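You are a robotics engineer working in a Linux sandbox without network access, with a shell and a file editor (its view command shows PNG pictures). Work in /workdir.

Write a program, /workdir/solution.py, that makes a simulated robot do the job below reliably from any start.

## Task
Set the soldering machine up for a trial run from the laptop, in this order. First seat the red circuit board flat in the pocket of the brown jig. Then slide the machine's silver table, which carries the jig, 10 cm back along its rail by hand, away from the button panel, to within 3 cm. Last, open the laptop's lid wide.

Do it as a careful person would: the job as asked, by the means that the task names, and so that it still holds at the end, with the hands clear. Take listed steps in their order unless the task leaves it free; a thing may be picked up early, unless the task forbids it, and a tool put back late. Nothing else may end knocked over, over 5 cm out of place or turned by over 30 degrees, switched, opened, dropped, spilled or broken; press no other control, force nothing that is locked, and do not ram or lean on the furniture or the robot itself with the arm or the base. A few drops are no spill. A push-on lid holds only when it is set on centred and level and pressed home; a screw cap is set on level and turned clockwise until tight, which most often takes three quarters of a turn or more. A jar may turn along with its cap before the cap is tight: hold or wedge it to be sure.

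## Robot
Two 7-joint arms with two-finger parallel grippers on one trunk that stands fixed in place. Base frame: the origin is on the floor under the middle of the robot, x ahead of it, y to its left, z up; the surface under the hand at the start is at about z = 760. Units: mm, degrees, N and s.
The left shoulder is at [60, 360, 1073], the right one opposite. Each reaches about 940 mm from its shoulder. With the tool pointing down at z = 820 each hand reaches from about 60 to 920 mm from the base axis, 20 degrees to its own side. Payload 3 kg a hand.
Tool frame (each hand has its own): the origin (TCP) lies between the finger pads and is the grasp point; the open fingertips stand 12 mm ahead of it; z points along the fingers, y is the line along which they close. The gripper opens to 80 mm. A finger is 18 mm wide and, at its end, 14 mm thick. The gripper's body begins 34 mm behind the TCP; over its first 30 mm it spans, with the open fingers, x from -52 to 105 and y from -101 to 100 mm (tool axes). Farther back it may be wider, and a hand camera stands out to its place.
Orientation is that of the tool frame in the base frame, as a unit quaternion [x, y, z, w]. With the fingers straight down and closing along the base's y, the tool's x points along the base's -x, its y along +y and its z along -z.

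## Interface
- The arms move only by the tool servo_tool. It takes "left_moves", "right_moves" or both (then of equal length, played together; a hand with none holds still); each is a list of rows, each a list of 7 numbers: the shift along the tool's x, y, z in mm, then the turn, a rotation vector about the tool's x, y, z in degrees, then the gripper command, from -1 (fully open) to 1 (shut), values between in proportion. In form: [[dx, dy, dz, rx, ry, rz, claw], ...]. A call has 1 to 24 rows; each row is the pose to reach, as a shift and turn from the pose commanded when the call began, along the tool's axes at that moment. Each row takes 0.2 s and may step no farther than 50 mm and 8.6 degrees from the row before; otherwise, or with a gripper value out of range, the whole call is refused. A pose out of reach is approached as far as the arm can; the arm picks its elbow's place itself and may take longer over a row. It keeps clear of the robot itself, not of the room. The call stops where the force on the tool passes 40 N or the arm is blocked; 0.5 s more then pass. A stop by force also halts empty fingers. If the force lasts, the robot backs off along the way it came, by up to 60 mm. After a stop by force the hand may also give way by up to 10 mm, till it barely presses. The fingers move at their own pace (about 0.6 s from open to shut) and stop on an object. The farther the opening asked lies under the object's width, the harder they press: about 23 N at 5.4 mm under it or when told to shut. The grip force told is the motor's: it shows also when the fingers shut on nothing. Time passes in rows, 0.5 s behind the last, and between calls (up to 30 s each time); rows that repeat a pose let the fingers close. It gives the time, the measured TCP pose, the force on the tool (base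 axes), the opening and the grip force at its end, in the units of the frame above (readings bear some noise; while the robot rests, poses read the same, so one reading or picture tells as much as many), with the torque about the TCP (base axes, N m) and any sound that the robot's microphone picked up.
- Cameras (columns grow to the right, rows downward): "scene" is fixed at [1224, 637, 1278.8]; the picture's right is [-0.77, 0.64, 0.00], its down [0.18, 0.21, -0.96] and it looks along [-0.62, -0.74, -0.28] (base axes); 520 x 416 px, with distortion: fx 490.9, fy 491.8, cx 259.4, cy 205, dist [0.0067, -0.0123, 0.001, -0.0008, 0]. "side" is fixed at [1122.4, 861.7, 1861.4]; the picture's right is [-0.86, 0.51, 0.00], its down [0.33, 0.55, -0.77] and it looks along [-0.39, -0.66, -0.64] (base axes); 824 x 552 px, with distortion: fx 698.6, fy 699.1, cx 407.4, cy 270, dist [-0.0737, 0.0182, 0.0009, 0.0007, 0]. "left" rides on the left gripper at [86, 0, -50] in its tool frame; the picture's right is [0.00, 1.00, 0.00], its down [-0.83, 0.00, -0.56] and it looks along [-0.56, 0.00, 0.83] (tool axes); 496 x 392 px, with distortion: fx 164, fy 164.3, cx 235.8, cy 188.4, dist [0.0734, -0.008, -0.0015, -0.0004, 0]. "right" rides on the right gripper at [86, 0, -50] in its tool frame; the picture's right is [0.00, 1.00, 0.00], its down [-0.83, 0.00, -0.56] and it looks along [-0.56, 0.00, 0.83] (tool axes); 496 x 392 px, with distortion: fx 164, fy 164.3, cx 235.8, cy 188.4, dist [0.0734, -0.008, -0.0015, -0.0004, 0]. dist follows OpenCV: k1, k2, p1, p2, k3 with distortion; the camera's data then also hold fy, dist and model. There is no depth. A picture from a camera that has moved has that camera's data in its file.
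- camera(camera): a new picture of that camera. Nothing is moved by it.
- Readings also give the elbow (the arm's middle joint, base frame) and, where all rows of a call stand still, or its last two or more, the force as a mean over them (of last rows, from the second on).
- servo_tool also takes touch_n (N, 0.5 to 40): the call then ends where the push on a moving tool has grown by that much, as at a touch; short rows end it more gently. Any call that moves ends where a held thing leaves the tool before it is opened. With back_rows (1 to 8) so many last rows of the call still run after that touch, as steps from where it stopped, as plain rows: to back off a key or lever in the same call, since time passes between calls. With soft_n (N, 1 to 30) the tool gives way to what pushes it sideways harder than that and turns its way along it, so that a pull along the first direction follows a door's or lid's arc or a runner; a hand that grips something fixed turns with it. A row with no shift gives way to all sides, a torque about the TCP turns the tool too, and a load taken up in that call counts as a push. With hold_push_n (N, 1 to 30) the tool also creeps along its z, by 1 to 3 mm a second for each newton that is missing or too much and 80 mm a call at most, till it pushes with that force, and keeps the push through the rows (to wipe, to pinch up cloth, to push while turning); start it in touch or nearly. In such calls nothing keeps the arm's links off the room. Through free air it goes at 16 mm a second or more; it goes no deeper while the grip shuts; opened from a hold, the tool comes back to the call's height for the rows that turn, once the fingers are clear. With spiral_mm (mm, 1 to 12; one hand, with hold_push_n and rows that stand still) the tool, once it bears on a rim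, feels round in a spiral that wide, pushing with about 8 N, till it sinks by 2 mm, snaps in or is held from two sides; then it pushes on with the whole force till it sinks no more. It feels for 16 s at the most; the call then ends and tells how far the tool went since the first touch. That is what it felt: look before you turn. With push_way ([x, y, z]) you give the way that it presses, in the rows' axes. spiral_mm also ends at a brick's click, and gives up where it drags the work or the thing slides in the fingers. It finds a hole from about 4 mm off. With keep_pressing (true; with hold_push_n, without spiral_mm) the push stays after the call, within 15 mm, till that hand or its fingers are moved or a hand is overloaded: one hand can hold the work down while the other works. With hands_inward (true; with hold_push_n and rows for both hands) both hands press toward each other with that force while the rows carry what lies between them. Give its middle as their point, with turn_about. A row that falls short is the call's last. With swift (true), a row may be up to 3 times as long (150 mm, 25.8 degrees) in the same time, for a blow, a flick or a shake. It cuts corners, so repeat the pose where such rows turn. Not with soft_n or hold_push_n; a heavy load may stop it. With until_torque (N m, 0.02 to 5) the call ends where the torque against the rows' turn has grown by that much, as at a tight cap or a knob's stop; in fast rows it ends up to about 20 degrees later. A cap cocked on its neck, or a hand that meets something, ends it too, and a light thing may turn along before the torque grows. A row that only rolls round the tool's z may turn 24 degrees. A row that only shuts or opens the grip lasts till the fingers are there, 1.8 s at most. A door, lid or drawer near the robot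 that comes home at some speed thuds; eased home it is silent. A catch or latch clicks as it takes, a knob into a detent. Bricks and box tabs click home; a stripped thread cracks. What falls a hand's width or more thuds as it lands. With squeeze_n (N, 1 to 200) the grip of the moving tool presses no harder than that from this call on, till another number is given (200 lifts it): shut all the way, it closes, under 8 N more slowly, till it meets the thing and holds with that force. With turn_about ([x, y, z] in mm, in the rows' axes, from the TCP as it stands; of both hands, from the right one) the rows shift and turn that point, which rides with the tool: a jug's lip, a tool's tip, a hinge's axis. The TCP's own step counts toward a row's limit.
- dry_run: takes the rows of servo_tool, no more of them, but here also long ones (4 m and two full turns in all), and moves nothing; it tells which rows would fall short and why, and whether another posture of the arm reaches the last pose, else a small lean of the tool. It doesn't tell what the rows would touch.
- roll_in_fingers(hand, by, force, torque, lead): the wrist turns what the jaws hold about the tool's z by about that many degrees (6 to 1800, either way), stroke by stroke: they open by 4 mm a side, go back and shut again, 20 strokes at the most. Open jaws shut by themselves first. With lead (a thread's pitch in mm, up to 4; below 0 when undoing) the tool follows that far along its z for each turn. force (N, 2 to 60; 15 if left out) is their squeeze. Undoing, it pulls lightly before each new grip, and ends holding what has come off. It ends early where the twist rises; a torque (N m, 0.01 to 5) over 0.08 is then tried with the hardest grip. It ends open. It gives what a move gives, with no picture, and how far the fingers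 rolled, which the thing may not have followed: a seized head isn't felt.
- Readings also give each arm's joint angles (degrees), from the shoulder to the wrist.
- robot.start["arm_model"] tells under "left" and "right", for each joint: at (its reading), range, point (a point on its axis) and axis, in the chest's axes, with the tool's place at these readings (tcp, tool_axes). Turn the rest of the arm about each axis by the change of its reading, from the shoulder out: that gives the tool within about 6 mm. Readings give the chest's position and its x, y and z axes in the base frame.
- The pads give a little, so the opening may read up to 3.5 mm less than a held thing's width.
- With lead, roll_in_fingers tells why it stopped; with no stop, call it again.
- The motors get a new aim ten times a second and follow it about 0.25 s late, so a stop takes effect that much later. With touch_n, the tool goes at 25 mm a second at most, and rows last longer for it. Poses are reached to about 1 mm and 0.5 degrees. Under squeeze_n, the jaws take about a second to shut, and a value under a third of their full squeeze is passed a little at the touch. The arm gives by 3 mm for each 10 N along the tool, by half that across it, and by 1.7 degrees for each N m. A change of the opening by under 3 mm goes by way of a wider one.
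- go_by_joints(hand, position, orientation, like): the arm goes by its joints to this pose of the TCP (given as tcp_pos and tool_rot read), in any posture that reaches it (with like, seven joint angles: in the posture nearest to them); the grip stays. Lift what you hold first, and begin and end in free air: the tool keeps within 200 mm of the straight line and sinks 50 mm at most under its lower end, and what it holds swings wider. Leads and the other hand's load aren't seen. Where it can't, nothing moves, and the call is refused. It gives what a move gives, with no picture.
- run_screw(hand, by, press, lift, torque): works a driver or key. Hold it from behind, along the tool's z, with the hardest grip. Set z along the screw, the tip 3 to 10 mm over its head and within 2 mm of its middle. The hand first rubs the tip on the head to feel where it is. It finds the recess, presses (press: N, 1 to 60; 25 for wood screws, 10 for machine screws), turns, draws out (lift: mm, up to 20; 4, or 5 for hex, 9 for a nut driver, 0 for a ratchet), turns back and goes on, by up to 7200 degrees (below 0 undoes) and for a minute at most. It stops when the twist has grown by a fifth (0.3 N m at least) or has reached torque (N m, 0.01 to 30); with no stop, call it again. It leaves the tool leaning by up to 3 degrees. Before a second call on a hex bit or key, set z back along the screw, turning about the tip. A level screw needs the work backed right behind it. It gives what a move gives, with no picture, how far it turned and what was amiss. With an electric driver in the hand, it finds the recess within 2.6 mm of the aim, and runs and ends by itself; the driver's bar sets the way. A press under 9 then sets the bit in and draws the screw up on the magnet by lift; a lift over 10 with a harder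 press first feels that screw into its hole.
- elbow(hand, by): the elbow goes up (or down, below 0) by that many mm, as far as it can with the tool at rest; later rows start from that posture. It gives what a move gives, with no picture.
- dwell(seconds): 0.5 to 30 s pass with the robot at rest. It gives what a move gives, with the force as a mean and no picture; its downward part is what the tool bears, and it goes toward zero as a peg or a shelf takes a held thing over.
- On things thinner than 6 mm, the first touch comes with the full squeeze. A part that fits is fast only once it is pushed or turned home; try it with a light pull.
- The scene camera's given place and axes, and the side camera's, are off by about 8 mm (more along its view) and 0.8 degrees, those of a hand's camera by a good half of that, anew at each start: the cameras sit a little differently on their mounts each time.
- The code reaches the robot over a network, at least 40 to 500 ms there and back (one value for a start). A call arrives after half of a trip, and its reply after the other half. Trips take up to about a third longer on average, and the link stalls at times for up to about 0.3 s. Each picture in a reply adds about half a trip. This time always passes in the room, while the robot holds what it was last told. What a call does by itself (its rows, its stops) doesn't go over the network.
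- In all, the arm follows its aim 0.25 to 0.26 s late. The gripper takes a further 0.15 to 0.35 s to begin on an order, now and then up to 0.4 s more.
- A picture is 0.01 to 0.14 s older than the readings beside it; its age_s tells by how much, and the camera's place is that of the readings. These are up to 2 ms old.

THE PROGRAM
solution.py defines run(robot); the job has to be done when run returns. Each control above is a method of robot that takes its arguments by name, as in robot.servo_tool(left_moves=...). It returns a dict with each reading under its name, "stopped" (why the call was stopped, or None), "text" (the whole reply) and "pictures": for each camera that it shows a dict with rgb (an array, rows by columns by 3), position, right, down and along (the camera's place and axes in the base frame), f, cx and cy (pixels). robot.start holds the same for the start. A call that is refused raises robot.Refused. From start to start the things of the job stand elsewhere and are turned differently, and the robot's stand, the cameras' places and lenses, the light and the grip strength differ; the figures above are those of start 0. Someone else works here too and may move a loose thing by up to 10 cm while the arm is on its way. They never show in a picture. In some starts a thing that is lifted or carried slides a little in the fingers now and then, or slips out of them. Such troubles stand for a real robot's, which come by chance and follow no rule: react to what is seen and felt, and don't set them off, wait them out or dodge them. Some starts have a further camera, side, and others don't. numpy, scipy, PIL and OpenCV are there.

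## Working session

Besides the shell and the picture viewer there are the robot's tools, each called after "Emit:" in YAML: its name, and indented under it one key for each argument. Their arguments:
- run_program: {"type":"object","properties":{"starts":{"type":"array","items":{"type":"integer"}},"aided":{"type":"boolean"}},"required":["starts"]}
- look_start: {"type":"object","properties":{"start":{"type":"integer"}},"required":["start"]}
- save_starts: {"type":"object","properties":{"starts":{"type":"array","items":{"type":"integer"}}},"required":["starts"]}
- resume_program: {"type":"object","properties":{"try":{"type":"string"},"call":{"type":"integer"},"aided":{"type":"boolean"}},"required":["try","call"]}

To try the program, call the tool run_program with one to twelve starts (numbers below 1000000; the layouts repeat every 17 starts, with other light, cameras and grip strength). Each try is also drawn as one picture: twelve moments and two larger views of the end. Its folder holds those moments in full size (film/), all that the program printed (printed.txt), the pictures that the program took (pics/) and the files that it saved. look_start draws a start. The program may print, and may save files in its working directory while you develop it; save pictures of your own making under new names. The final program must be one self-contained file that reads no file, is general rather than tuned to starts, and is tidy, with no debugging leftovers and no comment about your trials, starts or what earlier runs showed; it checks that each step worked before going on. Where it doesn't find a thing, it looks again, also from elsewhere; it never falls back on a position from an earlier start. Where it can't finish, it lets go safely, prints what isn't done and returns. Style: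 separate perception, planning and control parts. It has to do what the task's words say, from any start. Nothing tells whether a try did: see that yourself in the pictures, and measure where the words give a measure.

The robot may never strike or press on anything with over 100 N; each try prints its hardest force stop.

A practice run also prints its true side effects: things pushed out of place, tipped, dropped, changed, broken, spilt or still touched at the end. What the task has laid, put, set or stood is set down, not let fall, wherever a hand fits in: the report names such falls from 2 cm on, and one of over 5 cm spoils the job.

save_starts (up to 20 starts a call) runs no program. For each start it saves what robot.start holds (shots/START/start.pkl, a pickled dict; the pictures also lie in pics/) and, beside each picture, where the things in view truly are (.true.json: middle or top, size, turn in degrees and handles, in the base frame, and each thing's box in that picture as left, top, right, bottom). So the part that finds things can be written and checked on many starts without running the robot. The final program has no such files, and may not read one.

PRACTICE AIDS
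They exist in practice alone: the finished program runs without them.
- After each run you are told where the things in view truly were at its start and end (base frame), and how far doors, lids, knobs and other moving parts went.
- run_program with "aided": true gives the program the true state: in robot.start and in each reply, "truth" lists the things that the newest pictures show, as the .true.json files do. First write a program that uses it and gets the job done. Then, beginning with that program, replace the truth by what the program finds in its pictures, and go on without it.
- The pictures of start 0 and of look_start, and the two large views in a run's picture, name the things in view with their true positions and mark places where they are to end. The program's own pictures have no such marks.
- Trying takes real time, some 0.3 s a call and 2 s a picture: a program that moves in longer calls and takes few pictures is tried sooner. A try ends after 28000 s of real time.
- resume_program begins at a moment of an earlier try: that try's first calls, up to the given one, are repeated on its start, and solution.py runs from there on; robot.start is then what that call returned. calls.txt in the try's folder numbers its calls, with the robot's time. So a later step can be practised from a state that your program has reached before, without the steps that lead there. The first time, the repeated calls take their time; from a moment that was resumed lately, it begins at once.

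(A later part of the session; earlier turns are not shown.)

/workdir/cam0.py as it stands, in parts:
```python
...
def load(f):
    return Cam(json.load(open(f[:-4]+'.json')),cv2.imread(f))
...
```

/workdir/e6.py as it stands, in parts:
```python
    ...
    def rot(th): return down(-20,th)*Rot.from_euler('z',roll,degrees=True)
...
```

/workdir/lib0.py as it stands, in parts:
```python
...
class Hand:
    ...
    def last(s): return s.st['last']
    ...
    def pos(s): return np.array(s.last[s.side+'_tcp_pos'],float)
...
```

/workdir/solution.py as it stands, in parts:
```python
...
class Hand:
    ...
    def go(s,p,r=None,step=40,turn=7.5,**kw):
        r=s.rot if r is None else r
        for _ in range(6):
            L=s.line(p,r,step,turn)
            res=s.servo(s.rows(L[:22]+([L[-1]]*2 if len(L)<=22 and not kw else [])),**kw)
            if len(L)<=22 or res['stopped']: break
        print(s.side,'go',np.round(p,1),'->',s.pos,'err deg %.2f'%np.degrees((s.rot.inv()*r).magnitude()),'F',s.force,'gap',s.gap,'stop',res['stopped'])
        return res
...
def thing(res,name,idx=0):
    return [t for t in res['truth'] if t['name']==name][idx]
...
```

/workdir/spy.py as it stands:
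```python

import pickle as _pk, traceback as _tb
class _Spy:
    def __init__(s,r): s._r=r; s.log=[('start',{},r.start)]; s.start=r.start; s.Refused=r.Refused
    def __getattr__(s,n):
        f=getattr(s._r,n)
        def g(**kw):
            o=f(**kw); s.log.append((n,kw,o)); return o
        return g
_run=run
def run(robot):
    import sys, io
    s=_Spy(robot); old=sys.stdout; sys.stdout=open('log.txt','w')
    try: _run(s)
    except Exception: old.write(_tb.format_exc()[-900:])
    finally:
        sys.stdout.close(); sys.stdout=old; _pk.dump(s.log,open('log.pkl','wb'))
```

```bash
cd /workdir; mkdir -p src; cat > src/a_head.py <<'E'
"""Set the soldering machine up: seat the red board, slide the table back, open the laptop.

The left hand does the board and the table, the right hand the laptop.  Everything is found with
the hand cameras and by touch.  Units are mm, degrees and N, in the robot's base frame.
"""
import itertools
from dataclasses import dataclass, replace

import cv2
import numpy as np
from scipy.optimize import least_squares
from scipy.spatial.transform import Rotation

UP = np.array([0.0, 0.0, 1.0])
BENCH_Z = 760.0

# Shapes of the things.  A size is (along the thing's x, along its y).
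BOARD_SIZE = (88.0, 72.0)
BOARD_HEIGHT = 12.0
JIG_SIZE = (114.0, 95.0)
POCKET_SIZE = (90.0, 74.0)
JIG_NOTCHES = (15.0, 23.0)
JIG_HEIGHT = 32.0
TABLE_HEIGHT = 180.0
MACHINE_HEIGHT = 130.0
LID_SIZE = (212.0, 318.0)
LID_THICKNESS = 8.0
LAPTOP_HEIGHT = 35.0
HINGE_RADIUS = 203.5
HINGE_DEPTH = 5.0
SCREEN_SPAN = (25.0, 190.0)
SCREEN_WIDTH = 295.0

# The gripper, in its tool frame.
FINGERTIP = 12.0
FINGER_WIDTH = 18.0
FINGER_THICKNESS = 14.0
FULL_GAP = 80.0


class Failure(Exception):
    """A step could not be done."""


@dataclass(frozen=True)
class Pose:
    """A place and an orientation."""
    pos: np.ndarray
    rot: Rotation

    @staticmethod
    def level(pos, yaw):
        return Pose(np.array(pos, float), Rotation.from_euler("z", yaw, degrees=True))

    @property
    def yaw(self):
        x = self.axis(0)
        return float(np.degrees(np.arctan2(x[1], x[0])))

    @property
    def tilt(self):
        return float(np.degrees(np.arccos(min(1.0, abs(self.axis(2)[2])))))

    def axis(self, index):
        return self.rot.as_matrix()[:, index]

    def at(self, local):
        return self.pos + self.rot.apply(local)

    def shifted(self, shift):
        return Pose(self.pos + shift, self.rot)

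    def inverse(self):
        return Pose(-self.rot.inv().apply(self.pos), self.rot.inv())

    def __mul__(self, other):
        return Pose(self.at(other.pos), self.rot * other.rot)

    def distance(self, other):
        return float(np.linalg.norm(self.pos - other.pos))

    def angle(self, other):
        return float(np.degrees((self.rot.inv() * other.rot).magnitude()))


def half_turn_wrap(angle):
    """The angle of an undirected line, between -90 and 90."""
    return (angle + 90.0) % 180.0 - 90.0
E
cat > src/b_perc.py <<'E'


# ======================================================================================
# Perception
# ======================================================================================

MOUNT_SIGMA = np.array([0.5, 0.5, 0.5, 4.0, 4.0, 4.0])
JIG_CONTRAST = (2.5, -1.0, -1.0)
BOARD_CONTRAST = (1.0, -1.0, 0.0)
LID_CONTRAST = (0.5, 0.0, 0.5)


class Eye:
    """What is learnt about one hand camera: its colour cast and how it really sits on its mount."""

    def __init__(self, picture):
        self.mount = np.zeros(6)
        self.gains = np.ones(3)
        pixels = picture["rgb"][::2, ::2].reshape(-1, 3) + 1.0
        for spread in (0.3, 0.15, 0.08):
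            balanced = pixels * self.gains
            low, high = balanced.min(1), balanced.max(1)
            grey = balanced[(low > 60) & (high < 250) & (high - low < spread * high)]
            if len(grey) > 200:
                self.gains /= np.median(grey / grey.mean(1, keepdims=True), 0)


class View:
    """One picture of a hand camera, with the pose and the opening of the hand that took it."""

    def __init__(self, picture, eye, tool, gap):
        self.eye, self.tool, self.gap = eye, tool, gap
        self.rgb = (picture["rgb"] * eye.gains).astype(np.float32)
        axes = np.array([picture["right"], picture["down"], picture["along"]], float).T
        self.camera = Pose(np.array(picture["position"], float), Rotation.from_matrix(axes))
        self.focal = np.array([picture["f"], picture.get("fy", picture["f"])])
        self.centre = np.array([picture["cx"], picture["cy"]])
        self.distortion = np.array(picture.get("dist", np.zeros(5)), float)
        self.clear = self._clear_of_gripper()

    def project(self, points, mount=None):
        """Pixels of points in the base frame; far off the picture for those out of sight."""
        mount = self.eye.mount if mount is None else mount
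        camera = self.camera * Pose(mount[3:], Rotation.from_rotvec(mount[:3], degrees=True))
        local = (np.asarray(points) - camera.pos) @ camera.rot.as_matrix()
        depth = np.maximum(local[..., 2], 1e-3)
        x, y = local[..., 0] / depth, local[..., 1] / depth
        hidden = x * x + y * y > 4.5
        x, y = np.where(hidden, 0.0, x), np.where(hidden, 0.0, y)
        k1, k2, p1, p2, k3 = self.distortion
        r2 = x * x + y * y
        radial = 1 + r2 * (k1 + r2 * (k2 + r2 * k3))
        bent = np.stack([x * radial + 2 * p1 * x * y + p2 * (r2 + 2 * x * x),
                         y * radial + 2 * p2 * x * y + p1 * (r2 + 2 * y * y)], -1)
        return np.where(hidden[..., None], -1000.0, bent * self.focal + self.centre)

    @staticmethod
    def sample(image, pixels):
        grid = pixels.reshape(pixels.shape[0], -1, 2).astype(np.float32)
        return cv2.remap(image, grid[..., 0], grid[..., 1], cv2.INTER_LINEAR).reshape(pixels.shape[:-1])

    def contrast(self, weights):
        return self.rgb @ np.float32(weights)

    def excess(self, channel, other):
        """By what share one colour channel exceeds another, for each pixel."""
        soft = cv2.GaussianBlur(self.rgb, (0, 0), 0.8)
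        return (soft[..., channel] - soft[..., other]) / (np.maximum(soft[..., channel], soft[..., other]) + 15)

    def _clear_of_gripper(self):
        clear = np.zeros(self.rgb.shape[:2], np.float32)
        clear[2:int(0.9 * len(clear)), 2:-2] = 1
        inner = self.gap / 2
        for side in (-1, 1):
            tip = [(x, side * (inner + y), z) for x in (-10, 10) for y in (-1, 15) for z in (-8, 13)]
            root = [(x, side * (inner + y), -30) for x in (-12, 12) for y in (3, 28)]
            hull = cv2.convexHull(np.int32(self.project(self.tool.at(tip + root))))
            cv2.fillConvexPoly(clear, hull, 0)
            cv2.polylines(clear, [hull], True, 0, 4 if self.eye.mount.any() else 12)
        return clear


def ramp(values, no, yes):
    """Evidence from -1 (at `no`) to 1 (at `yes`)."""
    return np.clip(2 * (values - no) / (yes - no) - 1, -1, 1).astype(np.float32)


def search_level(view, evidence, centre, reach, step, yaws, size, hole=None):
    """Best level placement of a rectangle (a frame, with `hole`) near `centre` and at its height.

    The evidence should be 1 on the shape and -1 around it.  Gives the pose and a score up to 1.
    """
    margin = 0.15 * min(size)
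    radius = int(np.hypot(*size) / 2 / step + margin / step) + 1
    span = np.arange(-int(reach / step) - radius, int(reach / step) + radius + 1) * step
    grid = np.stack([*np.meshgrid(span, span, indexing="ij"), np.zeros((len(span),) * 2)], -1) + centre
    plan = view.sample(evidence * view.clear, view.project(grid))
    gx, gy = np.meshgrid(*[np.arange(-radius, radius + 1) * step] * 2, indexing="ij")
    best = (None, -1.0)
    for yaw in yaws:
        c, s = np.cos(np.radians(yaw)), np.sin(np.radians(yaw))
        x, y = np.abs(c * gx + s * gy), np.abs(c * gy - s * gx)
        shape = (x < size[0] / 2) & (y < size[1] / 2)
        if hole:
            shape &= (x > hole[0] / 2) | (y > hole[1] / 2)
        around = (x < size[0] / 2 + margin) & (y < size[1] / 2 + margin) & ~shape
        stencil = np.float32(shape / shape.sum() - around / around.sum()) / 2
        scores = cv2.matchTemplate(plan, stencil, cv2.TM_CCORR)
        i, j = np.unravel_index(scores.argmax(), scores.shape)
        if scores[i, j] > best[1]:
            best = (Pose.level(grid[i + radius, j + radius], yaw), float(scores[i, j]))
    return best


def outline(size, spacing, notches=(0.0, 0.0), outward=1):
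    """Points on a rectangle's sides, rows of: place, direction along the side, direction off the face."""
    rows = []
    for axis, sign in itertools.product((0, 1), (-1, 1)):
        along, across = np.eye(3)[axis], sign * np.eye(3)[1 - axis]
        half = size[axis] / 2 - spacing
        for t in np.linspace(-half, half, int(2 * half / spacing) + 1):
            if not notches[axis] or abs(t) > notches[axis] / 2 + spacing:
                rows.append([t * along + size[1 - axis] / 2 * across, along, outward * across])
    return np.array(rows)


JIG_OUTLINE = np.concatenate([outline(JIG_SIZE, 3.0, JIG_NOTCHES), outline(POCKET_SIZE, 3.0, JIG_NOTCHES, -1)])
BOARD_OUTLINE = outline(BOARD_SIZE, 2.5)
LID_OUTLINE = outline(LID_SIZE, 10.0)


def find_edges(view, image, pose, model, reach, mount):
    """Where the picture falls off most steeply across each model edge, within `reach` mm.

    Gives the model points that were seen, their edge pixels and normals, and how many were in sight.
    """
    points = pose.at(model[:, 0])
    pixels = view.project(points, mount)
    along = view.project(points + pose.rot.apply(model[:, 1]), mount) - pixels
    off = view.project(points + pose.rot.apply(model[:, 2]), mount) - pixels
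    along /= np.linalg.norm(along, axis=1, keepdims=True) + 1e-9
    normal = np.stack([-along[:, 1], along[:, 0]], 1)
    scale = (normal * off).sum(1)
    normal *= np.sign(scale)[:, None]
    limit = np.clip(reach * np.abs(scale), 2.0, 25.0)[:, None]
    steps = np.arange(-np.ceil(limit.max()) - 2, np.ceil(limit.max()) + 2.1, 0.5)
    line = pixels[:, None] + steps[None, :, None] * normal[:, None]
    profile = np.mean([view.sample(image, line + t * along[:, None]) for t in (-2, -1, 0, 1, 2)], 0)
    fall = -np.gradient(cv2.GaussianBlur(profile, (9, 1), 1.5), axis=1)
    window = np.abs(steps) <= limit
    peak = np.where(window, fall * (1 - 0.4 * (steps / limit) ** 2), -np.inf).argmax(1)
    rows = np.arange(len(peak))
    before, top, after = (fall[rows, peak + k] for k in (-1, 0, 1))
    offset = steps[peak] + 0.25 * np.clip((after - before) / np.maximum(2 * top - before - after, 1e-6), -2, 2)
    found = pixels + offset[:, None] * normal
    in_sight = np.minimum(view.sample(view.clear, pixels), view.sample(view.clear, found)) > 0.99
    seen = in_sight & (top > 1.2) & (top >= before) & (top >= after)
    return model[seen, 0], found[seen], normal[seen], int(in_sight.sum())


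def fit_outline(views, contrast, model, guess, sigma, reaches, calibrate=False):
    """Refine a pose until the model's edges lie on those of the pictures.

    `sigma` tells how far the guess may be off: shifts, then turns, along the thing's own axes.
    With `calibrate` the camera's mount is fitted too.  Gives the pose, the mount, and the share of
    the outline in sight that lies on an edge.
    """
    images = [view.contrast(contrast) for view in views]
    known_mount = views[0].eye.mount
    sigma = np.concatenate([sigma, MOUNT_SIGMA]) if calibrate else np.array(sigma, float)
    state = np.concatenate([np.zeros(6), known_mount]) if calibrate else np.zeros(6)

    def unpack(values):
        moved = guess * Pose(values[:3], Rotation.from_rotvec(values[3:6], degrees=True))
        return moved, values[6:] if calibrate else known_mount

    def misses(values, edges):
        pose, mount = unpack(values)
        return np.concatenate([((view.project(pose.at(points), mount) - found) * normal).sum(1)
                               for view, (points, found, normal, _) in zip(views, edges) if len(points)])

    def cost(values, edges, slack):
        miss = misses(values, edges)
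        robust = np.sign(miss) * slack * np.sqrt(np.log1p((miss / slack) ** 2))
        return np.concatenate([robust, values / sigma])

    for reach in reaches:
        pose, mount = unpack(state)
        edges = [find_edges(view, image, pose, model, reach, mount) for view, image in zip(views, images)]
        if sum(len(found[0]) for found in edges) < 20:
            return guess, known_mount, 0.0
        slack = max(0.4, reach / 4)
        state = least_squares(cost, state, args=(edges, slack), x_scale=sigma, method="lm", xtol=1e-4).x
    in_sight = max(sum(found[3] for found in edges), len(views) * len(model) / 2)
    return (*unpack(state), float((np.abs(misses(state, edges)) < 1.0).sum() / in_sight))


def brown_evidence(view):
    warm = view.excess(0, 1)
    return np.minimum(np.minimum(ramp(warm, 0.04, 0.12), ramp(warm, 0.5, 0.4)),
                      np.minimum(ramp(view.excess(1, 2), -0.1, -0.03), ramp(view.excess(1, 2), 0.35, 0.25)))


def spot_jig(view):
    """Rough pose of the jig's top from afar, or None."""
    middle = BENCH_Z + TABLE_HEIGHT + 0.7 * JIG_HEIGHT
    centre = np.array([*(view.tool.pos[:2] + (150, 0)), middle])
    pose, score = search_level(view, brown_evidence(view), centre, 330, 4.0, range(-90, 90, 6),
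                               (JIG_SIZE[0] + 12, JIG_SIZE[1] + 4))
    return pose.shifted(0.3 * JIG_HEIGHT * UP) if score > 0.6 else None


def measure_jig(view, guess, reach, turn):
    """Exact pose of the jig's top from close by, or None.  It is within `reach` and `turn` of the guess."""
    brown = brown_evidence(view)
    lit = np.minimum(brown, ramp(view.excess(0, 1), 0.3, 0.22))
    if (lit > 0).sum() < 200:
        return None
    red = view.rgb[..., 0]
    bright = np.percentile(red[(lit > 0) & (view.clear > 0)], 85)
    rim = np.minimum(brown, ramp(red, 0.6 * bright, 0.85 * bright))
    yaws = guess.yaw + np.arange(-turn, turn + 1, 2)
    pose, score = search_level(view, rim, guess.pos, reach, 1.0, yaws, JIG_SIZE, POCKET_SIZE)
    if score < 0.35:
        return None
    pose, _, quality = fit_outline([view], JIG_CONTRAST, JIG_OUTLINE, pose, (5, 5, 10, 0.4, 0.4, 3), (4, 2.5, 1.5))
    return Pose.level(pose.pos, pose.yaw) if quality > 0.5 else None


def calibrate_on_jig(views, guess):
    """Fit the camera's mount and the jig's pose together.  The views must differ in orientation."""
    pose, mount, quality = fit_outline(views, JIG_CONTRAST, JIG_OUTLINE, guess, (10, 10, 10, 0.02, 0.02, 3),
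                                       (5, 3, 2, 1.2, 1.2), calibrate=True)
    if quality < 0.6:
        return None
    views[0].eye.mount = mount
    return Pose.level(pose.pos, pose.yaw)


def red_evidence(view):
    return np.minimum(ramp(view.excess(0, 1), 0.15, 0.4), ramp(view.excess(2, 1), 0.45, 0.3))


def spot_board(view, heights):
    """Rough pose of the red board's top from afar, on a surface at one of the heights, or None."""
    red = red_evidence(view)
    found = [search_level(view, red, np.array([*view.tool.pos[:2], height + BOARD_HEIGHT]), 440, 4.0,
                          range(-90, 90, 10), BOARD_SIZE) for height in heights]
    pose, score = max(found, key=lambda candidate: candidate[1])
    return pose if score > 0.65 else None


def measure_board(view, guess, reach, turn):
    """Exact pose of the board's top from close by, or None.  It is within `reach` and `turn` of the guess."""
    yaws = guess.yaw + np.arange(-turn, turn + 1, 3)
    pose, score = search_level(view, red_evidence(view), guess.pos, reach, 2.0, yaws, BOARD_SIZE)
    if score < 0.3:
        return None
    pose, _, quality = fit_outline([view], BOARD_CONTRAST, BOARD_OUTLINE, pose, (8, 8, 8, 5, 5, 5), (9, 5, 2.5, 1.2))
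    return pose if quality > 0.55 else None


def measure_laptop(view):
    """Pose of the shut lid's top, x pointing away from the robot to the hinge, or None."""
    green, brightness = view.excess(1, 0), view.rgb.mean(2)
    bench = np.median(brightness[green > 0.08]) if (green > 0.08).any() else 60.0
    silver = np.minimum(ramp(np.abs(green), 0.13, 0.05), ramp(brightness, 1.1 * bench, 1.6 * bench))
    centre = np.array([*(view.tool.pos[:2] + (130, 0)), BENCH_Z + LAPTOP_HEIGHT])
    pose, score = search_level(view, silver, centre, 300, 5.0, range(-60, 61, 3), (LID_SIZE[0] + 15, LID_SIZE[1]))
    if score < 0.65:
        return None
    pose, _, quality = fit_outline([view], LID_CONTRAST, LID_OUTLINE, pose.shifted(8 * pose.axis(0)),
                                   (10, 10, 4, 0.3, 0.3, 3), (14, 8, 4))
    return Pose.level(pose.pos, pose.yaw) if quality > 0.5 else None
E
cat > dev.py <<'E'
import pickle, glob, numpy as np, cv2
exec(open('src/a_head.py').read()+open('src/b_perc.py').read())
def views(run):
    log=pickle.load(open(run+'/log.pkl','rb')); st=log[0][2]
    eyes={s:Eye(st['pictures'][s]) for s in('left','right')}; last=st; out=[]
    for k,(n,kw,o) in enumerate(log):
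        if 'left_tcp_pos' in o: last=o
        if n=='camera' and kw['camera'] in eyes:
            s=kw['camera']
            v=View(o['pictures'][s],eyes[s],Pose(np.array(last[s+'_tcp_pos']),Rotation.from_quat(last[s+'_tool_rot'])),last[s+'_finger_gap'])
            v.side=s; v.k=k; v.truth=o.get('truth'); out.append(v)
    return out
def ps(p): return 'None' if p is None else '%s yaw %.2f tilt %.2f'%(np.round(p.pos,2),p.yaw,p.tilt)
def draw(v,items,sc=2):
    im=cv2.resize(np.clip(v.rgb[...,::-1]*(0.6+0.4*v.clear[...,None]),0,255).astype(np.uint8),None,fx=sc,fy=sc,interpolation=cv2.INTER_CUBIC)
    for pose,model in items:
        if pose is None: continue
        for u in v.project(pose.at(model[:,0])): cv2.circle(im,tuple(np.int32(((u+.5)*sc-.5)*16)),12,(0,255,255),-1,cv2.LINE_AA,4)
    return im
E
cat > t1.py <<'E'
from dev import *
import time
V=[v for v in views('runs/006_start0') if v.side=='left']
t=time.time(); g=spot_jig(V[0]); print(ps(g),time.time()-t)
for v in V[1:6]:
    t=time.time(); j=measure_jig(v,g,25,10); print(ps(j),time.time()-t)
j=measure_jig(V[1],g,25,10)
t=time.time(); J=calibrate_on_jig(V[1:6],j); print(ps(J),V[0].eye.mount.round(2),time.time()-t)
for v in V[1:6]:
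    print(ps(measure_jig(v,g,25,10)))
t=time.time(); b=spot_board(V[7],[760]); print(ps(b),time.time()-t)
for v in V[8:]:
    v.clear=v._clear_of_gripper()
    T=[t for t in v.truth if t['name']=='circuit board' and t['centre'][2]!=769]
    if not T: continue
    T=T[0]; g=Pose.level(np.array(T['centre'])+[3,2,6],T['yaw']+90+2)
    b=measure_board(v,g,15,9); print(v.k,ps(b),T['centre'],T['yaw'], '| in hand', None if b is None else (v.tool.inverse()*b).pos.round(2), None if b is None else (v.camera.inverse()*b).pos.round(2))
for r in('runs/007_start1','runs/007_start3'):
    for v in views(r)[:2]: t=time.time(); l=measure_laptop(v); print(ps(l), None if l is None else l.at([-106,0,0]).round(1),time.time()-t)
E
python3 t1.py
```

```text
[779.8 271.6 972. ] yaw 0.00 tilt 0.00 0.04378104209899902
[779.09 271.83 974.72] yaw 0.51 tilt 0.00 0.12583446502685547
[777.46 270.36 975.11] yaw 0.57 tilt 0.00 0.15095782279968262
[781.27 271.27 975.19] yaw 0.62 tilt 0.00 0.2129201889038086
[779.17 271.67 974.66] yaw 0.60 tilt 0.00 0.19898223876953125
[778.29 271.26 974.38] yaw 0.61 tilt 0.00 0.26921987533569336
[779.77 268.91 971.98] yaw -0.07 tilt 0.00 [ 0.1  -0.32  0.52 -1.91 -0.88  2.69] 0.9830563068389893
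[779.47 268.74 972.31] yaw -0.08 tilt 0.00
[779.79 268.93 971.94] yaw -0.06 tilt 0.00
[779.88 268.96 972.48] yaw 0.02 tilt 0.00
[779.81 268.96 971.79] yaw -0.01 tilt 0.00
[779.8  268.8  971.92] yaw 0.02 tilt 0.00
[264.4  24.9 772. ] yaw -20.00 tilt 0.00 0.027794361114501953
19 [263.29  25.04 773.46] yaw 160.96 tilt 0.11 [265.0, 26.0, 766.0] 71.0 | in hand [  2.19  -2.41 115.94] [ -1.27 -23.93 185.45]
21 [263.86  25.34 771.78] yaw 160.94 tilt 0.22 [265.0, 26.0, 766.0] 71.0 | in hand [-0.48 -2.16 39.42] [ -1.43  21.33 123.34]
25 [264.21  25.08 771.6 ] yaw 160.87 tilt 0.11 [265.0, 26.0, 766.0] 71.0 | in hand [ 0.94 -1.45 24.51] [ -0.4   28.2  110.06]
30 [264.13  25.24 771.67] yaw 160.88 tilt 0.23 [265.0, 26.0, 766.0] 71.0 | in hand [ 0.38 -0.92  6.13] [-5.000e-02  3.906e+01  9.534e+01]
32 [263.66  24.82 771.73] yaw 160.94 tilt 0.20 [265.0, 26.0, 766.0] 71.0 | in hand [ 0.44 -1.06  6.17] [-5.000e-02  3.893e+01  9.533e+01]
34 [264.17  24.39 811.87] yaw 160.94 tilt 0.25 [265.0, 25.0, 807.0] 71.0 | in hand [ 0.56 -1.15  6.53] [-5.000e-02  3.893e+01  9.542e+01]
36 [447.42  -2.46 994.75] yaw 179.64 tilt 0.19 [448.0, -1.0, 990.0] 90.0 | in hand [ 0.99 -1.15  6.55] [3.000e-02 3.890e+01 9.543e+01]
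50 [ 778.62  168.5  1024.28] yaw 179.71 tilt 0.20 [779.0, 169.0, 1019.0] 90.0 | in hand [ 0.87 -0.78  6.12] [5.000e-02 3.896e+01 9.574e+01]
52 [ 779.84  269.87 1041.82] yaw 179.78 tilt 0.12 [780.0, 271.0, 1036.0] 90.0 | in hand [ 0.65 -1.2   6.39] [-1.000e-02  3.901e+01  9.587e+01]
54 [ 778.97  268.03 1000.03] yaw 179.81 tilt 0.33 [780.0, 269.0, 995.0] 90.0 | in hand [ 0.84 -0.8   6.57] [ 0.  39.  95.9]
56 [780.24 269.22 998.88] yaw 179.82 tilt 0.32 [781.0, 270.0, 994.0] 90.0 | in hand [ 0.47 -0.7   6.62] [-0.  39.  95.9]
61 [780.87 268.3  977.67] yaw 179.80 tilt 0.07 [781.0, 269.0, 973.0] 90.0 | in hand [ 0.43 -1.2   6.73] [-3.000e-02  3.887e+01  9.556e+01]
63 [779.66 268.28 971.38] yaw 179.90 tilt 0.30 [780.0, 269.0, 966.0] 90.0 | in hand [ 0.92 -1.46 12.92] [ -0.7   35.18 100.96]
66 [779.44 268.76 971.53] yaw 179.61 tilt 0.35 [780.0, 270.0, 966.0] 90.0 | in hand [10.76 -1.22 42.66] [ -0.15  10.2  119.84]
68 [779.04 268.72 972.15] yaw 179.77 tilt 0.52 [780.0, 270.0, 966.0] 90.0 | in hand [-70.68  17.97  96.4 ] [ 18.36  46.92 209.99]
70 None [780.0, 270.0, 966.0] 90.0 | in hand None None
72 None [781.0, 270.0, 966.0] 90.0 | in hand None None
74 None [799.0, 270.0, 966.0] 90.0 | in hand None None
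76 None [823.0, 270.0, 966.0] 90.0 | in hand None None
78 None [849.0, 270.0, 966.0] 90.0 | in hand None None
80 None [875.0, 270.0, 966.0] 90.0 | in hand None None
82 None [875.0, 270.0, 966.0] 90.0 | in hand None None
84 [871.32 268.55 973.37] yaw 179.58 tilt 1.12 [875.0, 270.0, 966.0] 90.0 | in hand [-56.4  21.1 112.8] [ 21.86  25.84 215.85]
[ 815.24 -374.44  797.17] yaw -20.27 tilt 0.00 [ 715.8 -337.7  797.2] 0.1980903148651123
[ 813.95 -372.97  797.36] yaw -20.33 tilt 0.00 [ 714.6 -336.1  797.4] 0.18656563758850098
[ 810.04 -224.92  787.03] yaw -20.50 tilt 0.00 [ 710.8 -187.8  787. ] 0.08289146423339844
[ 810.13 -224.3   787.52] yaw -20.58 tilt 0.00 [ 710.9 -187.   787.5] 0.20642971992492676
```

```bash
cd /workdir; python3 - <<'E'
from dev import *
for i in range(0,17,2):
    s=pickle.load(open(f'shots/{i}/start.pkl','rb')); o=[]
    for h in('left','right'):
        T=Pose(np.array(s[h+'_tcp_pos']),Rotation.from_quat(s[h+'_tool_rot']))
        o+= [T.inverse().at(s['pictures'][h]['position']).round(1), s['pictures'][h]['cx']]
    print(i,*o)
for r in('runs/006_start0','runs/007_start3','runs/007_start1'):
  for side in('left','right'):
    V=[v for v in views(r) if v.side==side]
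    if len(V)<5: continue
    A=np.concatenate([np.c_[v.tool.rot.as_matrix(),np.eye(3)] for v in V]); b=np.concatenate([v.camera.pos-v.tool.pos for v in V])
    x=np.linalg.lstsq(A,b,rcond=None)[0]; print(r,side,x.round(2),(A@x-b).reshape(-1,3).std(0).round(2))
E
```

```text
0 [ 87.   -0.8 -50.9] 235.8 [ 86.4  -0.7 -50.9] 235.8
2 [ 87.2  -0.3 -50.8] 235.8 [ 87.   -0.4 -50.9] 235.8
4 [ 86.7  -1.  -50.4] 235.8 [ 86.3  -1.  -51.1] 235.8
6 [ 85.6  -0.7 -50.6] 235.8 [ 85.3  -0.1 -50.8] 235.8
8 [ 86.7   1.5 -50.6] 235.8 [ 87.2   1.  -50.9] 235.8
10 [ 87.1  -0.5 -50.7] 235.8 [ 86.5  -0.7 -50.6] 235.8
12 [ 86.8  -0.1 -50.6] 235.8 [ 87.   -0.2 -50.6] 235.8
14 [ 85.8   0.7 -50.7] 235.8 [ 86.    0.7 -50.9] 235.8
16 [ 85.2   0.7 -50.5] 235.8 [ 85.5   1.1 -50.9] 235.8
runs/006_start0 left [ 86.22   0.15 -50.36  -0.56  -1.05   0.3 ] [0.19 0.19 0.18]
runs/007_start3 right [ 86.29  -0.17 -50.32  -0.3   -0.96   0.58] [0.12 0.15 0.15]
runs/007_start1 right [ 8.608e+01  3.000e-02 -5.023e+01  3.000e-01  5.500e-01  5.700e-01] [0.1  0.26 0.11]
```

```bash
cd /workdir; python3 - <<'E'
s=open('src/b_perc.py').read()
s=s.replace('''    """What is learnt about one hand camera: its colour cast and how it really sits on its mount."""

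    def __init__(self, picture):
        self.mount = np.zeros(6)
''','''    """What is learnt about one hand camera: its colour cast and how it really sits on its mount."""

    def __init__(self, picture, tool):
        self.bias = np.array(picture["position"]) - tool.at(CAMERA_PLACE)
        self.mount = np.zeros(6)
''')
s=s.replace('Pose(np.array(picture["position"], float), Rot','Pose(picture["position"] - eye.bias, Rot')
s+='''

def measure_lid_angle(view, hinge):
    """How far the lid stands open, from the outline of its lit blue screen, or None."""
    lit = (view.excess(2, 0) > 0.07) & (view.excess(1, 0) > 0.05) & (view.rgb[..., 2] > 110) & (view.clear > 0)
    lit = cv2.morphologyEx(np.uint8(lit), cv2.MORPH_CLOSE, np.ones((5, 5), np.uint8))
    screen = np.zeros_like(lit)
    for contour in cv2.findContours(lit, cv2.RETR_EXTERNAL, cv2.CHAIN_APPROX_SIMPLE)[0]:
        if cv2.contourArea(contour) > 500:
            cv2.fillConvexPoly(screen, cv2.convexHull(contour), 1)
    labels = cv2.connectedComponents(screen)[1]
    best = (None, 0.6)
    for angle in range(40, 141):
        corners = [lid_pose(hinge, angle).at((-radius, side * SCREEN_WIDTH / 2, HINGE_DEPTH - LID_THICKNESS))
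                   for radius in SCREEN_SPAN for side in (-1, 1)]
        expected = np.zeros_like(lit)
        cv2.fillConvexPoly(expected, cv2.convexHull(np.int32(np.round(view.project(corners)))), 1)
        expected = (expected > 0) & (view.clear > 0)
        seen = np.isin(labels, np.unique(labels[expected & (screen > 0)]))
        overlap = (expected & seen).sum() / max(1, (expected | seen).sum())
        if overlap > best[1]:
            best = (angle, overlap)
    return best[0]
'''
open('src/b_perc.py','w').write(s)
s=open('src/a_head.py').read()
s=s.replace("FULL_GAP = 80.0\n","FULL_GAP = 80.0\nCAMERA_PLACE = (86.0, 0.0, -50.3)\n")
s+='''

def lid_pose(hinge, angle):
    """The lid's frame at an opening angle: the hinge's frame, turned about its y."""
    return hinge * Pose(np.zeros(3), Rotation.from_euler("y", angle, degrees=True))
'''
open('src/a_head.py','w').write(s)
s=open('dev.py').read()
s=s.replace("Eye(st['pictures'][s])","Eye(st['pictures'][s],Pose(np.array(st[s+'_tcp_pos']),Rotation.from_quat(st[s+'_tool_rot'])))")
open('dev.py','w').write(s)
E
cat > src/c_plan.py <<'E'


# ======================================================================================
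# Planning
# ======================================================================================

LEFT_SHOULDER = np.array([60.0, 360.0])
GRIP_DEPTH = 7.0
TABLE_TRAVEL = 100.0
TABLE_EDGE_DEPTH = JIG_HEIGHT + 6.0
LID_GOAL = 127.0
LID_WIDE = 112.0
LID_CATCH_SIDE = -100.0
LID_CATCH_LEAN = 15.0
LID_FIRST_LIFT = 34.0
LID_HOOK_DEPTH = 13.0
LOWER_PAD_TIP = np.array([0.0, FULL_GAP / 2, FINGERTIP])


def hand_turn(lean=0.0, roll=0.0):
    """Fingers down in a thing's frame, then leant towards its x and rolled about their own length."""
    return Rotation.from_euler("YZ", (180.0 - lean, roll), degrees=True)


def hand_at(frame, place, yaw=0.0, lean=0.0, roll=0.0, point=(0.0, 0.0, 0.0)):
    """The tool pose that puts a point of the tool at a place in a thing's frame."""
    turn = Rotation.from_euler("z", yaw, degrees=True) * hand_turn(lean, roll)
    return frame * Pose(np.array(place, float) - turn.apply(point), turn)


def hand_down(x, y, z, yaw=0.0):
    return hand_at(Pose.level((x, y, z), yaw), (0, 0, 0))


LEFT_REST = hand_down(480, 330, 1150)
RIGHT_REST = hand_down(540, -480, 1180)
JIG_LOOKOUTS = [hand_down(560, y, 1180) for y in (240, 100, 400, -50)]
BOARD_LOOKOUTS = [hand_down(300, 0, 1080), hand_down(460, 200, 1120), hand_down(380, -140, 1080),
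                  hand_down(700, 200, 1150), hand_down(520, 420, 1120), hand_down(560, -60, 1150)]
LAPTOP_LOOKOUTS = [hand_down(x, y, 1120) for x, y in ((620, -280), (620, -420), (560, -150), (480, -330))]


def calibration_poses(jig):
    """Views of the jig that differ enough in orientation to tell how the camera is mounted."""
    return [hand_at(jig, (10, 10, 50), yaw=45), hand_at(jig, (0, 0, 78), lean=20),
            hand_at(jig, (10, -10, 50), yaw=-45), hand_at(jig, (10, 0, 45))]


def facing(thing, yaw):
    """Of a symmetric thing's two poses half a turn apart, the one whose yaw is nearer to `yaw`."""
    if np.cos(np.radians(thing.yaw - yaw)) >= 0:
        return thing
    return thing * Pose.level((0, 0, 0), 180)


def for_left_wrist(board):
    """The board's pose with its x in the half circle that the left wrist turns to with ease."""
    heading = np.degrees(np.arctan2(*(board.pos[:2] - LEFT_SHOULDER)[::-1]))
    return facing(board, min(0.0, heading + 5.0))


def over_board(board, height, along=0.0, across=0.0):
    """Open fingers on both long edges of the board, their tips `height` above its top."""
    return hand_at(board, (along, across, height + FINGERTIP))


def carry_route(tool, jig):
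    """Low over the bench to the machine's front, up, and in over the jig."""
    over_jig = hand_at(jig, (0, 0, 50))
    if tool.pos[2] > jig.pos[2] - JIG_HEIGHT - 70:
        return [Pose(np.array([*tool.pos[:2], max(tool.pos[2], over_jig.pos[2])]), tool.rot), over_jig]
    front = hand_at(jig, (-250, 0, 50))
    low = max(tool.pos[2], BENCH_Z + 100)
    return [Pose(np.array([*tool.pos[:2], low]), tool.rot), Pose(np.array([*front.pos[:2], low]), front.rot),
            front, over_jig]


def to_seat(tool, board, jig, height):
    """The tool pose that brings the board over the pocket, level, its top `height` above the rim."""
    return jig.shifted(height * UP) * facing(board, jig.yaw).inverse() * tool


def seat_error(board, jig):
    """The board's pose in the jig's frame."""
    return facing(jig.inverse() * board, 0.0)


def corner_miss(error):
    """How far the board's worst corner is from its place in the pocket, seen from above."""
    corners = np.array([(x * BOARD_SIZE[0] / 2, y * BOARD_SIZE[1] / 2, 0) for x in (-1, 1) for y in (-1, 1)])
    return float(np.abs(error.at(corners) - corners)[:, :2].max())


def is_seated(error):
    return corner_miss(error) < 2.2 and error.tilt < 1.0 and error.pos[2] < 0.6


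def at_table_edge(jig, x):
    """Shut fingertips at the height of the table's plate, at x in the jig's frame."""
    return hand_at(jig, (x, 0, -TABLE_EDGE_DEPTH), lean=20, point=(-FINGER_WIDTH / 2, 0, FINGERTIP))


def at_lid_edge(edge, x, z, lean=LID_CATCH_LEAN):
    """The open hand with the tip of its lower pad at (x, z) from a point on the shut lid's front edge."""
    return hand_at(edge, (x, 0, z), lean=lean, roll=-90, point=LOWER_PAD_TIP)


def hinge_of(edge):
    return edge * Pose.level((HINGE_RADIUS, 0, -HINGE_DEPTH), 0)


def hooking_lid(edge, angle):
    """The hand that bears the lid at an angle: first on its pad, later with its tip on the bezel."""
    lean = np.interp(angle, (10, 35, 90, 130), (30, 33, 52, 62))
    lid = lid_pose(hinge_of(edge), angle)
    rim = edge.inverse().at(lid.at((-HINGE_RADIUS, 0, HINGE_DEPTH - LID_THICKNESS)))
    slope = np.radians(min(lean, 90 - angle))
    return at_lid_edge(edge, rim[0] + LID_HOOK_DEPTH * np.sin(slope), rim[2] - LID_HOOK_DEPTH * np.cos(slope), lean)


def interpolate(start, goals, step, turn):
    """Poses along straight lines through the goals, no more than `step` and `turn` apart."""
    poses = []
    for goal in goals:
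        count = int(max(start.distance(goal) / step, start.angle(goal) / turn)) + 1
        swing = (start.rot.inv() * goal.rot).as_rotvec()
        poses += [Pose(start.pos + share * (goal.pos - start.pos), start.rot * Rotation.from_rotvec(share * swing))
                  for share in np.arange(1, count + 1) / count]
        start = goal
    return poses
E
cat > src/d_ctrl.py <<'E'


# ======================================================================================
# Control
# ======================================================================================

MAX_ROWS = 24


class Arm:
    """One arm with its gripper and its hand camera."""

    def __init__(self, robot, readings, side):
        self.robot, self.readings, self.side = robot, readings, side
        self.opening = FULL_GAP
        picture = readings["pictures"].get(side) or robot.camera(camera=side)["pictures"][side]
        self.eye = Eye(picture, self.pose)

    def read(self, name):
        return self.readings[f"{self.side}_{name}"]

    @property
    def pose(self):
        return Pose(np.array(self.read("tcp_pos"), float), Rotation.from_quat(self.read("tool_rot")))

    @property
    def gap(self):
        return self.read("finger_gap")

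    def look(self):
        return View(self.robot.camera(camera=self.side)["pictures"][self.side], self.eye, self.pose, self.gap)

    def _rows(self, origin, poses):
        claw = 1.0 - 2.0 * self.opening / FULL_GAP
        steps = [origin.inverse() * pose for pose in poses]
        return {f"{self.side}_moves": [[*step.pos.tolist(), *step.rot.as_rotvec(degrees=True).tolist(), claw]
                                       for step in steps]}

    def play(self, poses, **options):
        """Go through closely spaced poses.  True unless the arm was stopped on the way."""
        origin = self.pose
        for first in range(0, len(poses), MAX_ROWS):
            part = poses[first:first + MAX_ROWS]
            self.readings.update(self.robot.servo_tool(**self._rows(origin, part), **options))
            if self.readings["stopped"]:
                return False
            origin = part[-1]
        return True

    def move(self, *goals, step=45.0, turn=8.0, **options):
        """Go through the goals in straight lines and come to rest.  True unless stopped."""
        return self.play(interpolate(self.pose, goals, step, turn) + [goals[-1]], **options)

    def travel(self, *goals):
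        """Go through free air, in another posture if the straight way is beyond the joints."""
        goal = goals[-1]
        if not self.move(*goals):
            raise Failure(f"the {self.side} arm was stopped: {self.readings['stopped']}")
        if not self.is_at(goal):
            self.move(goal)
        if not self.is_at(goal):
            try:
                self.readings.update(self.robot.go_by_joints(hand=self.side, position=goal.pos.tolist(),
                                                             orientation=goal.rot.as_quat().tolist()))
            except self.robot.Refused:
                pass
        return self.is_at(goal)

    def is_at(self, goal):
        return self.pose.distance(goal) < 6.0 and self.pose.angle(goal) < 3.0

    def feel(self, goal, force=2.5, step=3.0):
        """Go slowly towards the goal.  True if something was touched on the way."""
        return not self.move(goal, step=step, turn=2.0, touch_n=force)

    def shift(self, vector, step=20.0):
        return self.move(self.pose.shifted(vector), step=step)

    def rise_to(self, height):
        if self.pose.pos[2] < height:
            self.shift((height - self.pose.pos[2]) * UP, step=40.0)

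    def press(self, poses, way, force):
        """Go through the poses while pushing in a direction with a steady force."""
        return self.play(poses, hold_push_n=force, push_way=self.pose.rot.inv().apply(way).tolist())

    def set_opening(self, opening):
        self.opening = opening
        self.play([self.pose])
E
cat > src/e_job.py <<'E'


# ======================================================================================
# The job
# ======================================================================================

class BoardLost(Exception):
    """The board is no longer where it was, or no longer in the fingers."""


def holds_board(arm):
    return arm.opening < BOARD_SIZE[1] and abs(arm.gap - BOARD_SIZE[1]) < 5.0


def find_jig(arm):
    """Find the jig, and calibrate the hand's camera on it."""
    for lookout in JIG_LOOKOUTS:
        arm.travel(lookout)
        rough = spot_jig(arm.look())
        if rough is None:
            continue
        arm.travel(hand_at(facing(rough, 0.0), (-10, 0, 100)))
        views = [arm.look()]
        jig = measure_jig(views[0], facing(rough, 0.0), 35, 14)
        if jig is not None:
            for pose in calibration_poses(jig):
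                arm.travel(pose)
                views.append(arm.look())
            jig = calibrate_on_jig(views, jig)
        if jig is not None:
            print('DBG jig', ps(jig), arm.eye.mount.round(2))
            return jig
        arm.rise_to(lookout.pos[2])
    raise Failure("the jig was not found")


def find_board(arm, jig):
    """Find the board and hover over it."""
    table = jig.pos[2] - JIG_HEIGHT
    for heights in ([BENCH_Z], [BENCH_Z, BENCH_Z + MACHINE_HEIGHT, table, jig.pos[2]]):
        for lookout in BOARD_LOOKOUTS:
            arm.rise_to(jig.pos[2] + 80)
            arm.travel(lookout)
            rough = spot_board(arm.look(), heights)
            print('DBG spot', ps(rough))
            board = rough and close_in_on_board(arm, rough)
            if board:
                return board
    raise Failure("the red board was not found")


def close_in_on_board(arm, board):
    """Come down over the board in stages, looking each time, until it lies still under the fingers."""
    height = 110.0
    for _ in range(8):
        board = for_left_wrist(board)
        goal = over_board(board, height)
        arm.travel(Pose(np.array([*goal.pos[:2], max(goal.pos[2], arm.pose.pos[2] - 150)]), goal.rot), goal)
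        view = arm.look()
        seen = measure_board(view, board, 30, 15) or measure_board(view, board, 140, 90)
        print('DBG close', height, ps(seen))
        if seen is None and height < 110:
            arm.shift(90 * UP)
            height = 110.0
            continue
        if seen is None:
            return None
        seen = facing(seen, board.yaw)
        still = seen.distance(board) < 6 and seen.angle(board) < 4
        if still and height < 110:
            return seen
        if height < 110 and seen.distance(board) > 20:
            arm.shift(50 * UP)
        board, height = seen, 22.0
    return None


def pick_board(arm, board):
    """Grip the board by its long edges and lift it.  Gives its pose in the tool frame."""
    for along, across in ((0, 0), (0, 2), (0, -2), (22, 0), (-22, 0)):
        above = over_board(board, 5.0, along, across)
        blocked = arm.feel(above, step=5.0) or arm.feel(above)
        blocked = blocked or arm.feel(over_board(board, -GRIP_DEPTH, along, across))
        seen = measure_board(arm.look(), board, 12, 6)
        print('DBG down', blocked, ps(seen), ps(arm.pose))
        if seen is None or seen.distance(board) > 4:
            arm.shift(60 * UP)
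            raise BoardLost
        board = facing(seen, board.yaw)
        if board.inverse().at(arm.pose.pos)[2] < FINGERTIP - 3.5:
            break
        arm.shift(12 * UP)
    else:
        arm.shift(60 * UP)
        raise BoardLost
    arm.set_opening(0.0)
    held = arm.pose.inverse() * board
    if not holds_board(arm):
        raise BoardLost
    arm.shift(35 * UP, step=10.0)
    return board_in_hand(arm, arm.look(), held)


def board_in_hand(arm, view, held):
    """The held board's pose in the tool frame, as the picture shows it now."""
    expected = view.tool * held
    seen = holds_board(arm) and measure_board(view, expected, 20, 6)
    if not seen:
        raise BoardLost
    print('DBG held', ps(view.tool.inverse() * facing(seen, expected.yaw)), arm.gap)
    return view.tool.inverse() * facing(seen, expected.yaw)


def carry_board(arm, jig):
    for goal in carry_route(arm.pose, jig):
        arrived = arm.move(goal, step=30.0, turn=7.0)
        if not holds_board(arm):
            raise BoardLost
        if not arrived:
            raise Failure(f"the board could not be carried: {arm.readings['stopped']}")


def lower_board(arm, jig, held):
    """Line the board up with the pocket while lowering it until the fingertips meet the rim, and let go."""
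    for clearance, tolerance in ((22.0, 2.0), (9.0, 0.8), (1.2, 0.45)):
        for _ in range(7):
            grip_depth = FINGERTIP - held.pos[2]
            goal = to_seat(arm.pose, arm.pose * held, jig, grip_depth + clearance)
            arm.feel(goal, force=4.0, step=4.0)
            view = arm.look()
            held = board_in_hand(arm, view, held)
            error = seat_error(view.tool * held, jig)
            print('DBG lower', clearance, ps(error), round(corner_miss(error), 2), arm.readings['stopped'])
            if corner_miss(error) < tolerance and error.pos[2] < FINGERTIP - held.pos[2] + clearance + 1.0:
                break
    arm.set_opening(BOARD_SIZE[1] + 3.5)
    arm.set_opening(FULL_GAP)


def inspect_seat(arm, jig):
    """Look at the jig from above.  Gives the board's pose in its frame, or None if it is not there."""
    arm.shift(15 * UP)
    arm.travel(hand_at(jig, (10, 0, 50)))
    board = measure_board(arm.look(), jig, 16, 12)
    print('DBG seat', ps(board and seat_error(board, jig)))
    return board and seat_error(board, jig)


def coax_board(arm, jig, error):
    """Press on a board that hangs on the rim with both fingertips and draw it into the pocket."""
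    board = jig * error
    arm.set_opening(25.0)
    arm.travel(over_board(board, 10.0))
    arm.feel(over_board(board, -4.0))
    over = to_seat(arm.pose, board, jig, error.pos[2])
    circle = [over.shifted(1.5 * np.array([np.cos(a), np.sin(a), 0])) for a in np.arange(9) * np.pi / 4]
    arm.press([arm.pose] * 4 + interpolate(arm.pose, [over], 1.0, 1.0)[:10] + circle + [over], -UP, 6.0)
    arm.shift(12 * UP)
    arm.set_opening(FULL_GAP)


def seat_board(arm, jig):
    for _ in range(6):
        try:
            held = pick_board(arm, find_board(arm, jig))
            carry_board(arm, jig)
            lower_board(arm, jig, board_in_hand(arm, arm.look(), held))
        except BoardLost:
            print('DBG lost', arm.gap)
            let_go(arm)
            continue
        for _ in range(4):
            error = inspect_seat(arm, jig)
            if error and is_seated(error):
                return
            if not error or corner_miss(error) > 10:
                break
            coax_board(arm, jig, error)
    raise Failure("the board would not go into the pocket")


def slide_table(arm, jig):
    """Push the table back by its front edge, and measure its way on the jig."""
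    now = jig
    for _ in range(4):
        way = TABLE_TRAVEL - jig.inverse().at(now.pos)[0]
        print('DBG way', way)
        if way < 8.0:
            break
        before_edge = at_table_edge(now, -JIG_SIZE[0] / 2 - 45)
        arm.opening = 0.0
        arm.travel(before_edge.shifted(75 * UP))
        if arm.feel(before_edge, step=5.0) or not arm.feel(at_table_edge(now, -JIG_SIZE[0] / 2 - 5)):
            raise Failure("the table's edge was not felt where it should be")
        start = arm.pose.pos
        for _ in range(2):
            left = way - (arm.pose.pos - start) @ jig.axis(0)
            if not arm.shift(left * jig.axis(0), step=6.0):
                break
        expected = now.shifted(((arm.pose.pos - start) @ jig.axis(0)) * jig.axis(0))
        arm.shift(-25 * jig.axis(0))
        arm.shift(80 * UP, step=40.0)
        arm.opening = FULL_GAP
        now = refind_jig(arm, expected)
    travel = jig.inverse().at(now.pos)[0]
    if abs(travel - TABLE_TRAVEL) > 25.0:
        raise Failure(f"the table went {travel:.0f} mm")
    board = measure_board(arm.look(), now, 16, 12)
    print('DBG seat after', ps(board and seat_error(board, now)))


def refind_jig(arm, expected):
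    for place, reach in (((-5, 0, 60), 25), ((-50, 0, 130), 120)):
        arm.travel(hand_at(expected, place))
        jig = measure_jig(arm.look(), expected, reach, 2)
        if jig:
            return jig
    raise Failure("the jig was not found again after the push")


def find_laptop(arm):
    """Find the shut laptop.  Gives the point of its lid's front edge where the finger is to catch it."""
    for lookout in LAPTOP_LOOKOUTS:
        arm.travel(lookout)
        lid = measure_laptop(arm.look())
        if lid:
            arm.travel(hand_at(lid, (-LID_SIZE[0] / 2, 0, 215)))
            lid = measure_laptop(arm.look())
        if lid:
            print('DBG lid', ps(lid))
            return Pose.level([*lid.at((-LID_SIZE[0] / 2, LID_CATCH_SIDE, 0))[:2], BENCH_Z + LAPTOP_HEIGHT], lid.yaw)
    raise Failure("the laptop was not found")


def feel_lid_edge(arm, edge):
    """Touch the lid's top and then its front face.  Gives the edge as felt, or None."""
    heel = LOWER_PAD_TIP + (0, FINGER_THICKNESS, 0)
    arm.travel(at_lid_edge(edge, 35, 90), at_lid_edge(edge, 35, 45))
    if not arm.feel(at_lid_edge(edge, 35, -10), step=4.0):
        return None
    edge = edge.shifted(edge.inverse().at(arm.pose.at(heel))[2] * UP)
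    in_front = at_lid_edge(edge, -28, -7)
    arm.move(at_lid_edge(edge, 30, 14), at_lid_edge(edge, -28, 14), step=20.0)
    if arm.feel(in_front, step=4.0) or arm.feel(in_front) or not arm.feel(at_lid_edge(edge, 22, -7)):
        return None
    print('DBG edge', ps(edge), edge.inverse().at(arm.pose.at(LOWER_PAD_TIP)))
    return edge.shifted((edge.inverse().at(arm.pose.at(LOWER_PAD_TIP))[0] + 0.8) * edge.axis(0))


def catch_lid(arm, edge, force):
    """Raise the lid a little with the pad pressed on its edge, then hook the finger under it.

    Gives the angle at which the lid rests on the finger, or None.
    """
    arm.press([arm.pose] * 6, edge.axis(0), force)
    arm.press(interpolate(arm.pose, [arm.pose.shifted(LID_FIRST_LIFT * UP)], 2.0, 1.0), edge.axis(0), force)
    under = hooking_lid(edge, 7.0)
    clear = under.shifted(-26 * edge.axis(0))
    arm.shift(-20 * edge.axis(0), step=10.0)
    arm.move(clear, step=10.0, turn=4.0)
    if arm.feel(under, force=3.0):
        print('DBG blocked', edge.inverse().at(arm.pose.at(LOWER_PAD_TIP)))
        arm.shift(-20 * edge.axis(0))
        return None
    return 7.0


def swing_lid(arm, edge, start):
    """Follow the lid's arc from an angle to the goal, and draw the hand back."""
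    arc = [hooking_lid(edge, angle) for angle in np.arange(start, LID_GOAL + 1, 2.0)]
    arm.move(*arc, step=15.0, turn=4.0)
    print('DBG arc', arm.pose.distance(arc[-1]), arm.readings['stopped'], arm.read('joint angles'))
    arm.move(arm.pose * Pose.level((0, 0, -40), 0), arm.pose * Pose.level((0, 0, -130), 0), step=20.0)


def inspect_lid(arm, edge):
    hinge = hinge_of(edge) * Pose.level((0, -LID_CATCH_SIDE, 0), 0)
    for place, lean in (((-170, 0, 270), 20), ((-260, 0, 230), 30)):
        arm.travel(hand_at(hinge, place, lean=lean))
        angle = measure_lid_angle(arm.look(), hinge)
        print('DBG angle', angle, ps(hinge))
        if angle:
            return angle
    return None


def open_laptop(arm):
    for force in (9.0, 11.0, 13.0, 13.0):
        edge = feel_lid_edge(arm, find_laptop(arm))
        start = edge and catch_lid(arm, edge, force)
        if not start:
            arm.shift(120 * UP, step=30.0)
            continue
        swing_lid(arm, edge, start)
        angle = inspect_lid(arm, edge)
        if angle and angle >= LID_WIDE:
            return
    raise Failure("the lid would not open wide")


def let_go(arm):
    """Open the hand, first setting down what it holds, and lift it clear."""
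    if holds_board(arm):
        arm.feel(arm.pose.shifted((BENCH_Z - arm.pose.pos[2]) * UP), step=5.0)
    arm.set_opening(FULL_GAP)
    arm.shift(50 * UP)


def run(robot):
    readings = dict(robot.start)
    left, right = Arm(robot, readings, "left"), Arm(robot, readings, "right")
    undone = ["seat the board", "slide the table back", "open the laptop"]
    try:
        right.travel(RIGHT_REST)
        jig = find_jig(left)
        seat_board(left, jig)
        undone.pop(0)
        slide_table(left, jig)
        undone.pop(0)
        left.travel(LEFT_REST)
        open_laptop(right)
        print("Done: the board is seated, the table is slid back and the laptop is open.")
    except (Failure, robot.Refused) as reason:
        for arm in (left, right):
            let_go(arm)
        print(f"Not done: {', '.join(undone)} ({reason}).")
E
cat >> spy.py <<'E'
def ps(p): return 'None' if not p else '%s yaw %.2f tilt %.2f'%(np.round(p.pos,2),p.yaw,p.tilt)
np.set_printoptions(suppress=True)
E
cat > mk.sh <<'E'
cat src/[a-e]_*.py spy.py $@ > solution.py
E
sh mk.sh
cat > t2.py <<'E'
from dev import *
exec(open('src/c_plan.py').read())
print(hand_down(0,0,0).rot.as_quat(), hand_turn(15,-90).as_matrix().round(2))
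V=views('runs/007_start3')
hinge=Pose.level((901,-251,790),-20)
for v in V[-2:]:
    print(measure_lid_angle(v,hinge))
    L=lid_pose(hinge,128.8)
    r=np.arange(0,220,.5); a=np.arange(-170,170,.5)
    lit=v.excess(2,0)
    pr=v.sample(lit,v.project(L.at(np.c_[-r,0*r+20,0*r-3]))); pa=v.sample(lit,v.project(L.at(np.c_[0*a-170,a,0*a-3])))
    print(r[pr>.07][[0,-1]],a[pa>.07][[0,-1]],np.median(pr[pr>.07]))
E
python3 t2.py
```

```text
[0.000000e+00 1.000000e+00 0.000000e+00 6.123234e-17] [[-0.   -0.97  0.26]
 [-1.    0.    0.  ]
 [-0.   -0.26 -0.97]]
128
[ 22.5 195. ] [-156.5  143. ] 0.21352702
131
[ 23.5 194. ] [-155.5  169.5] 0.20873454
```

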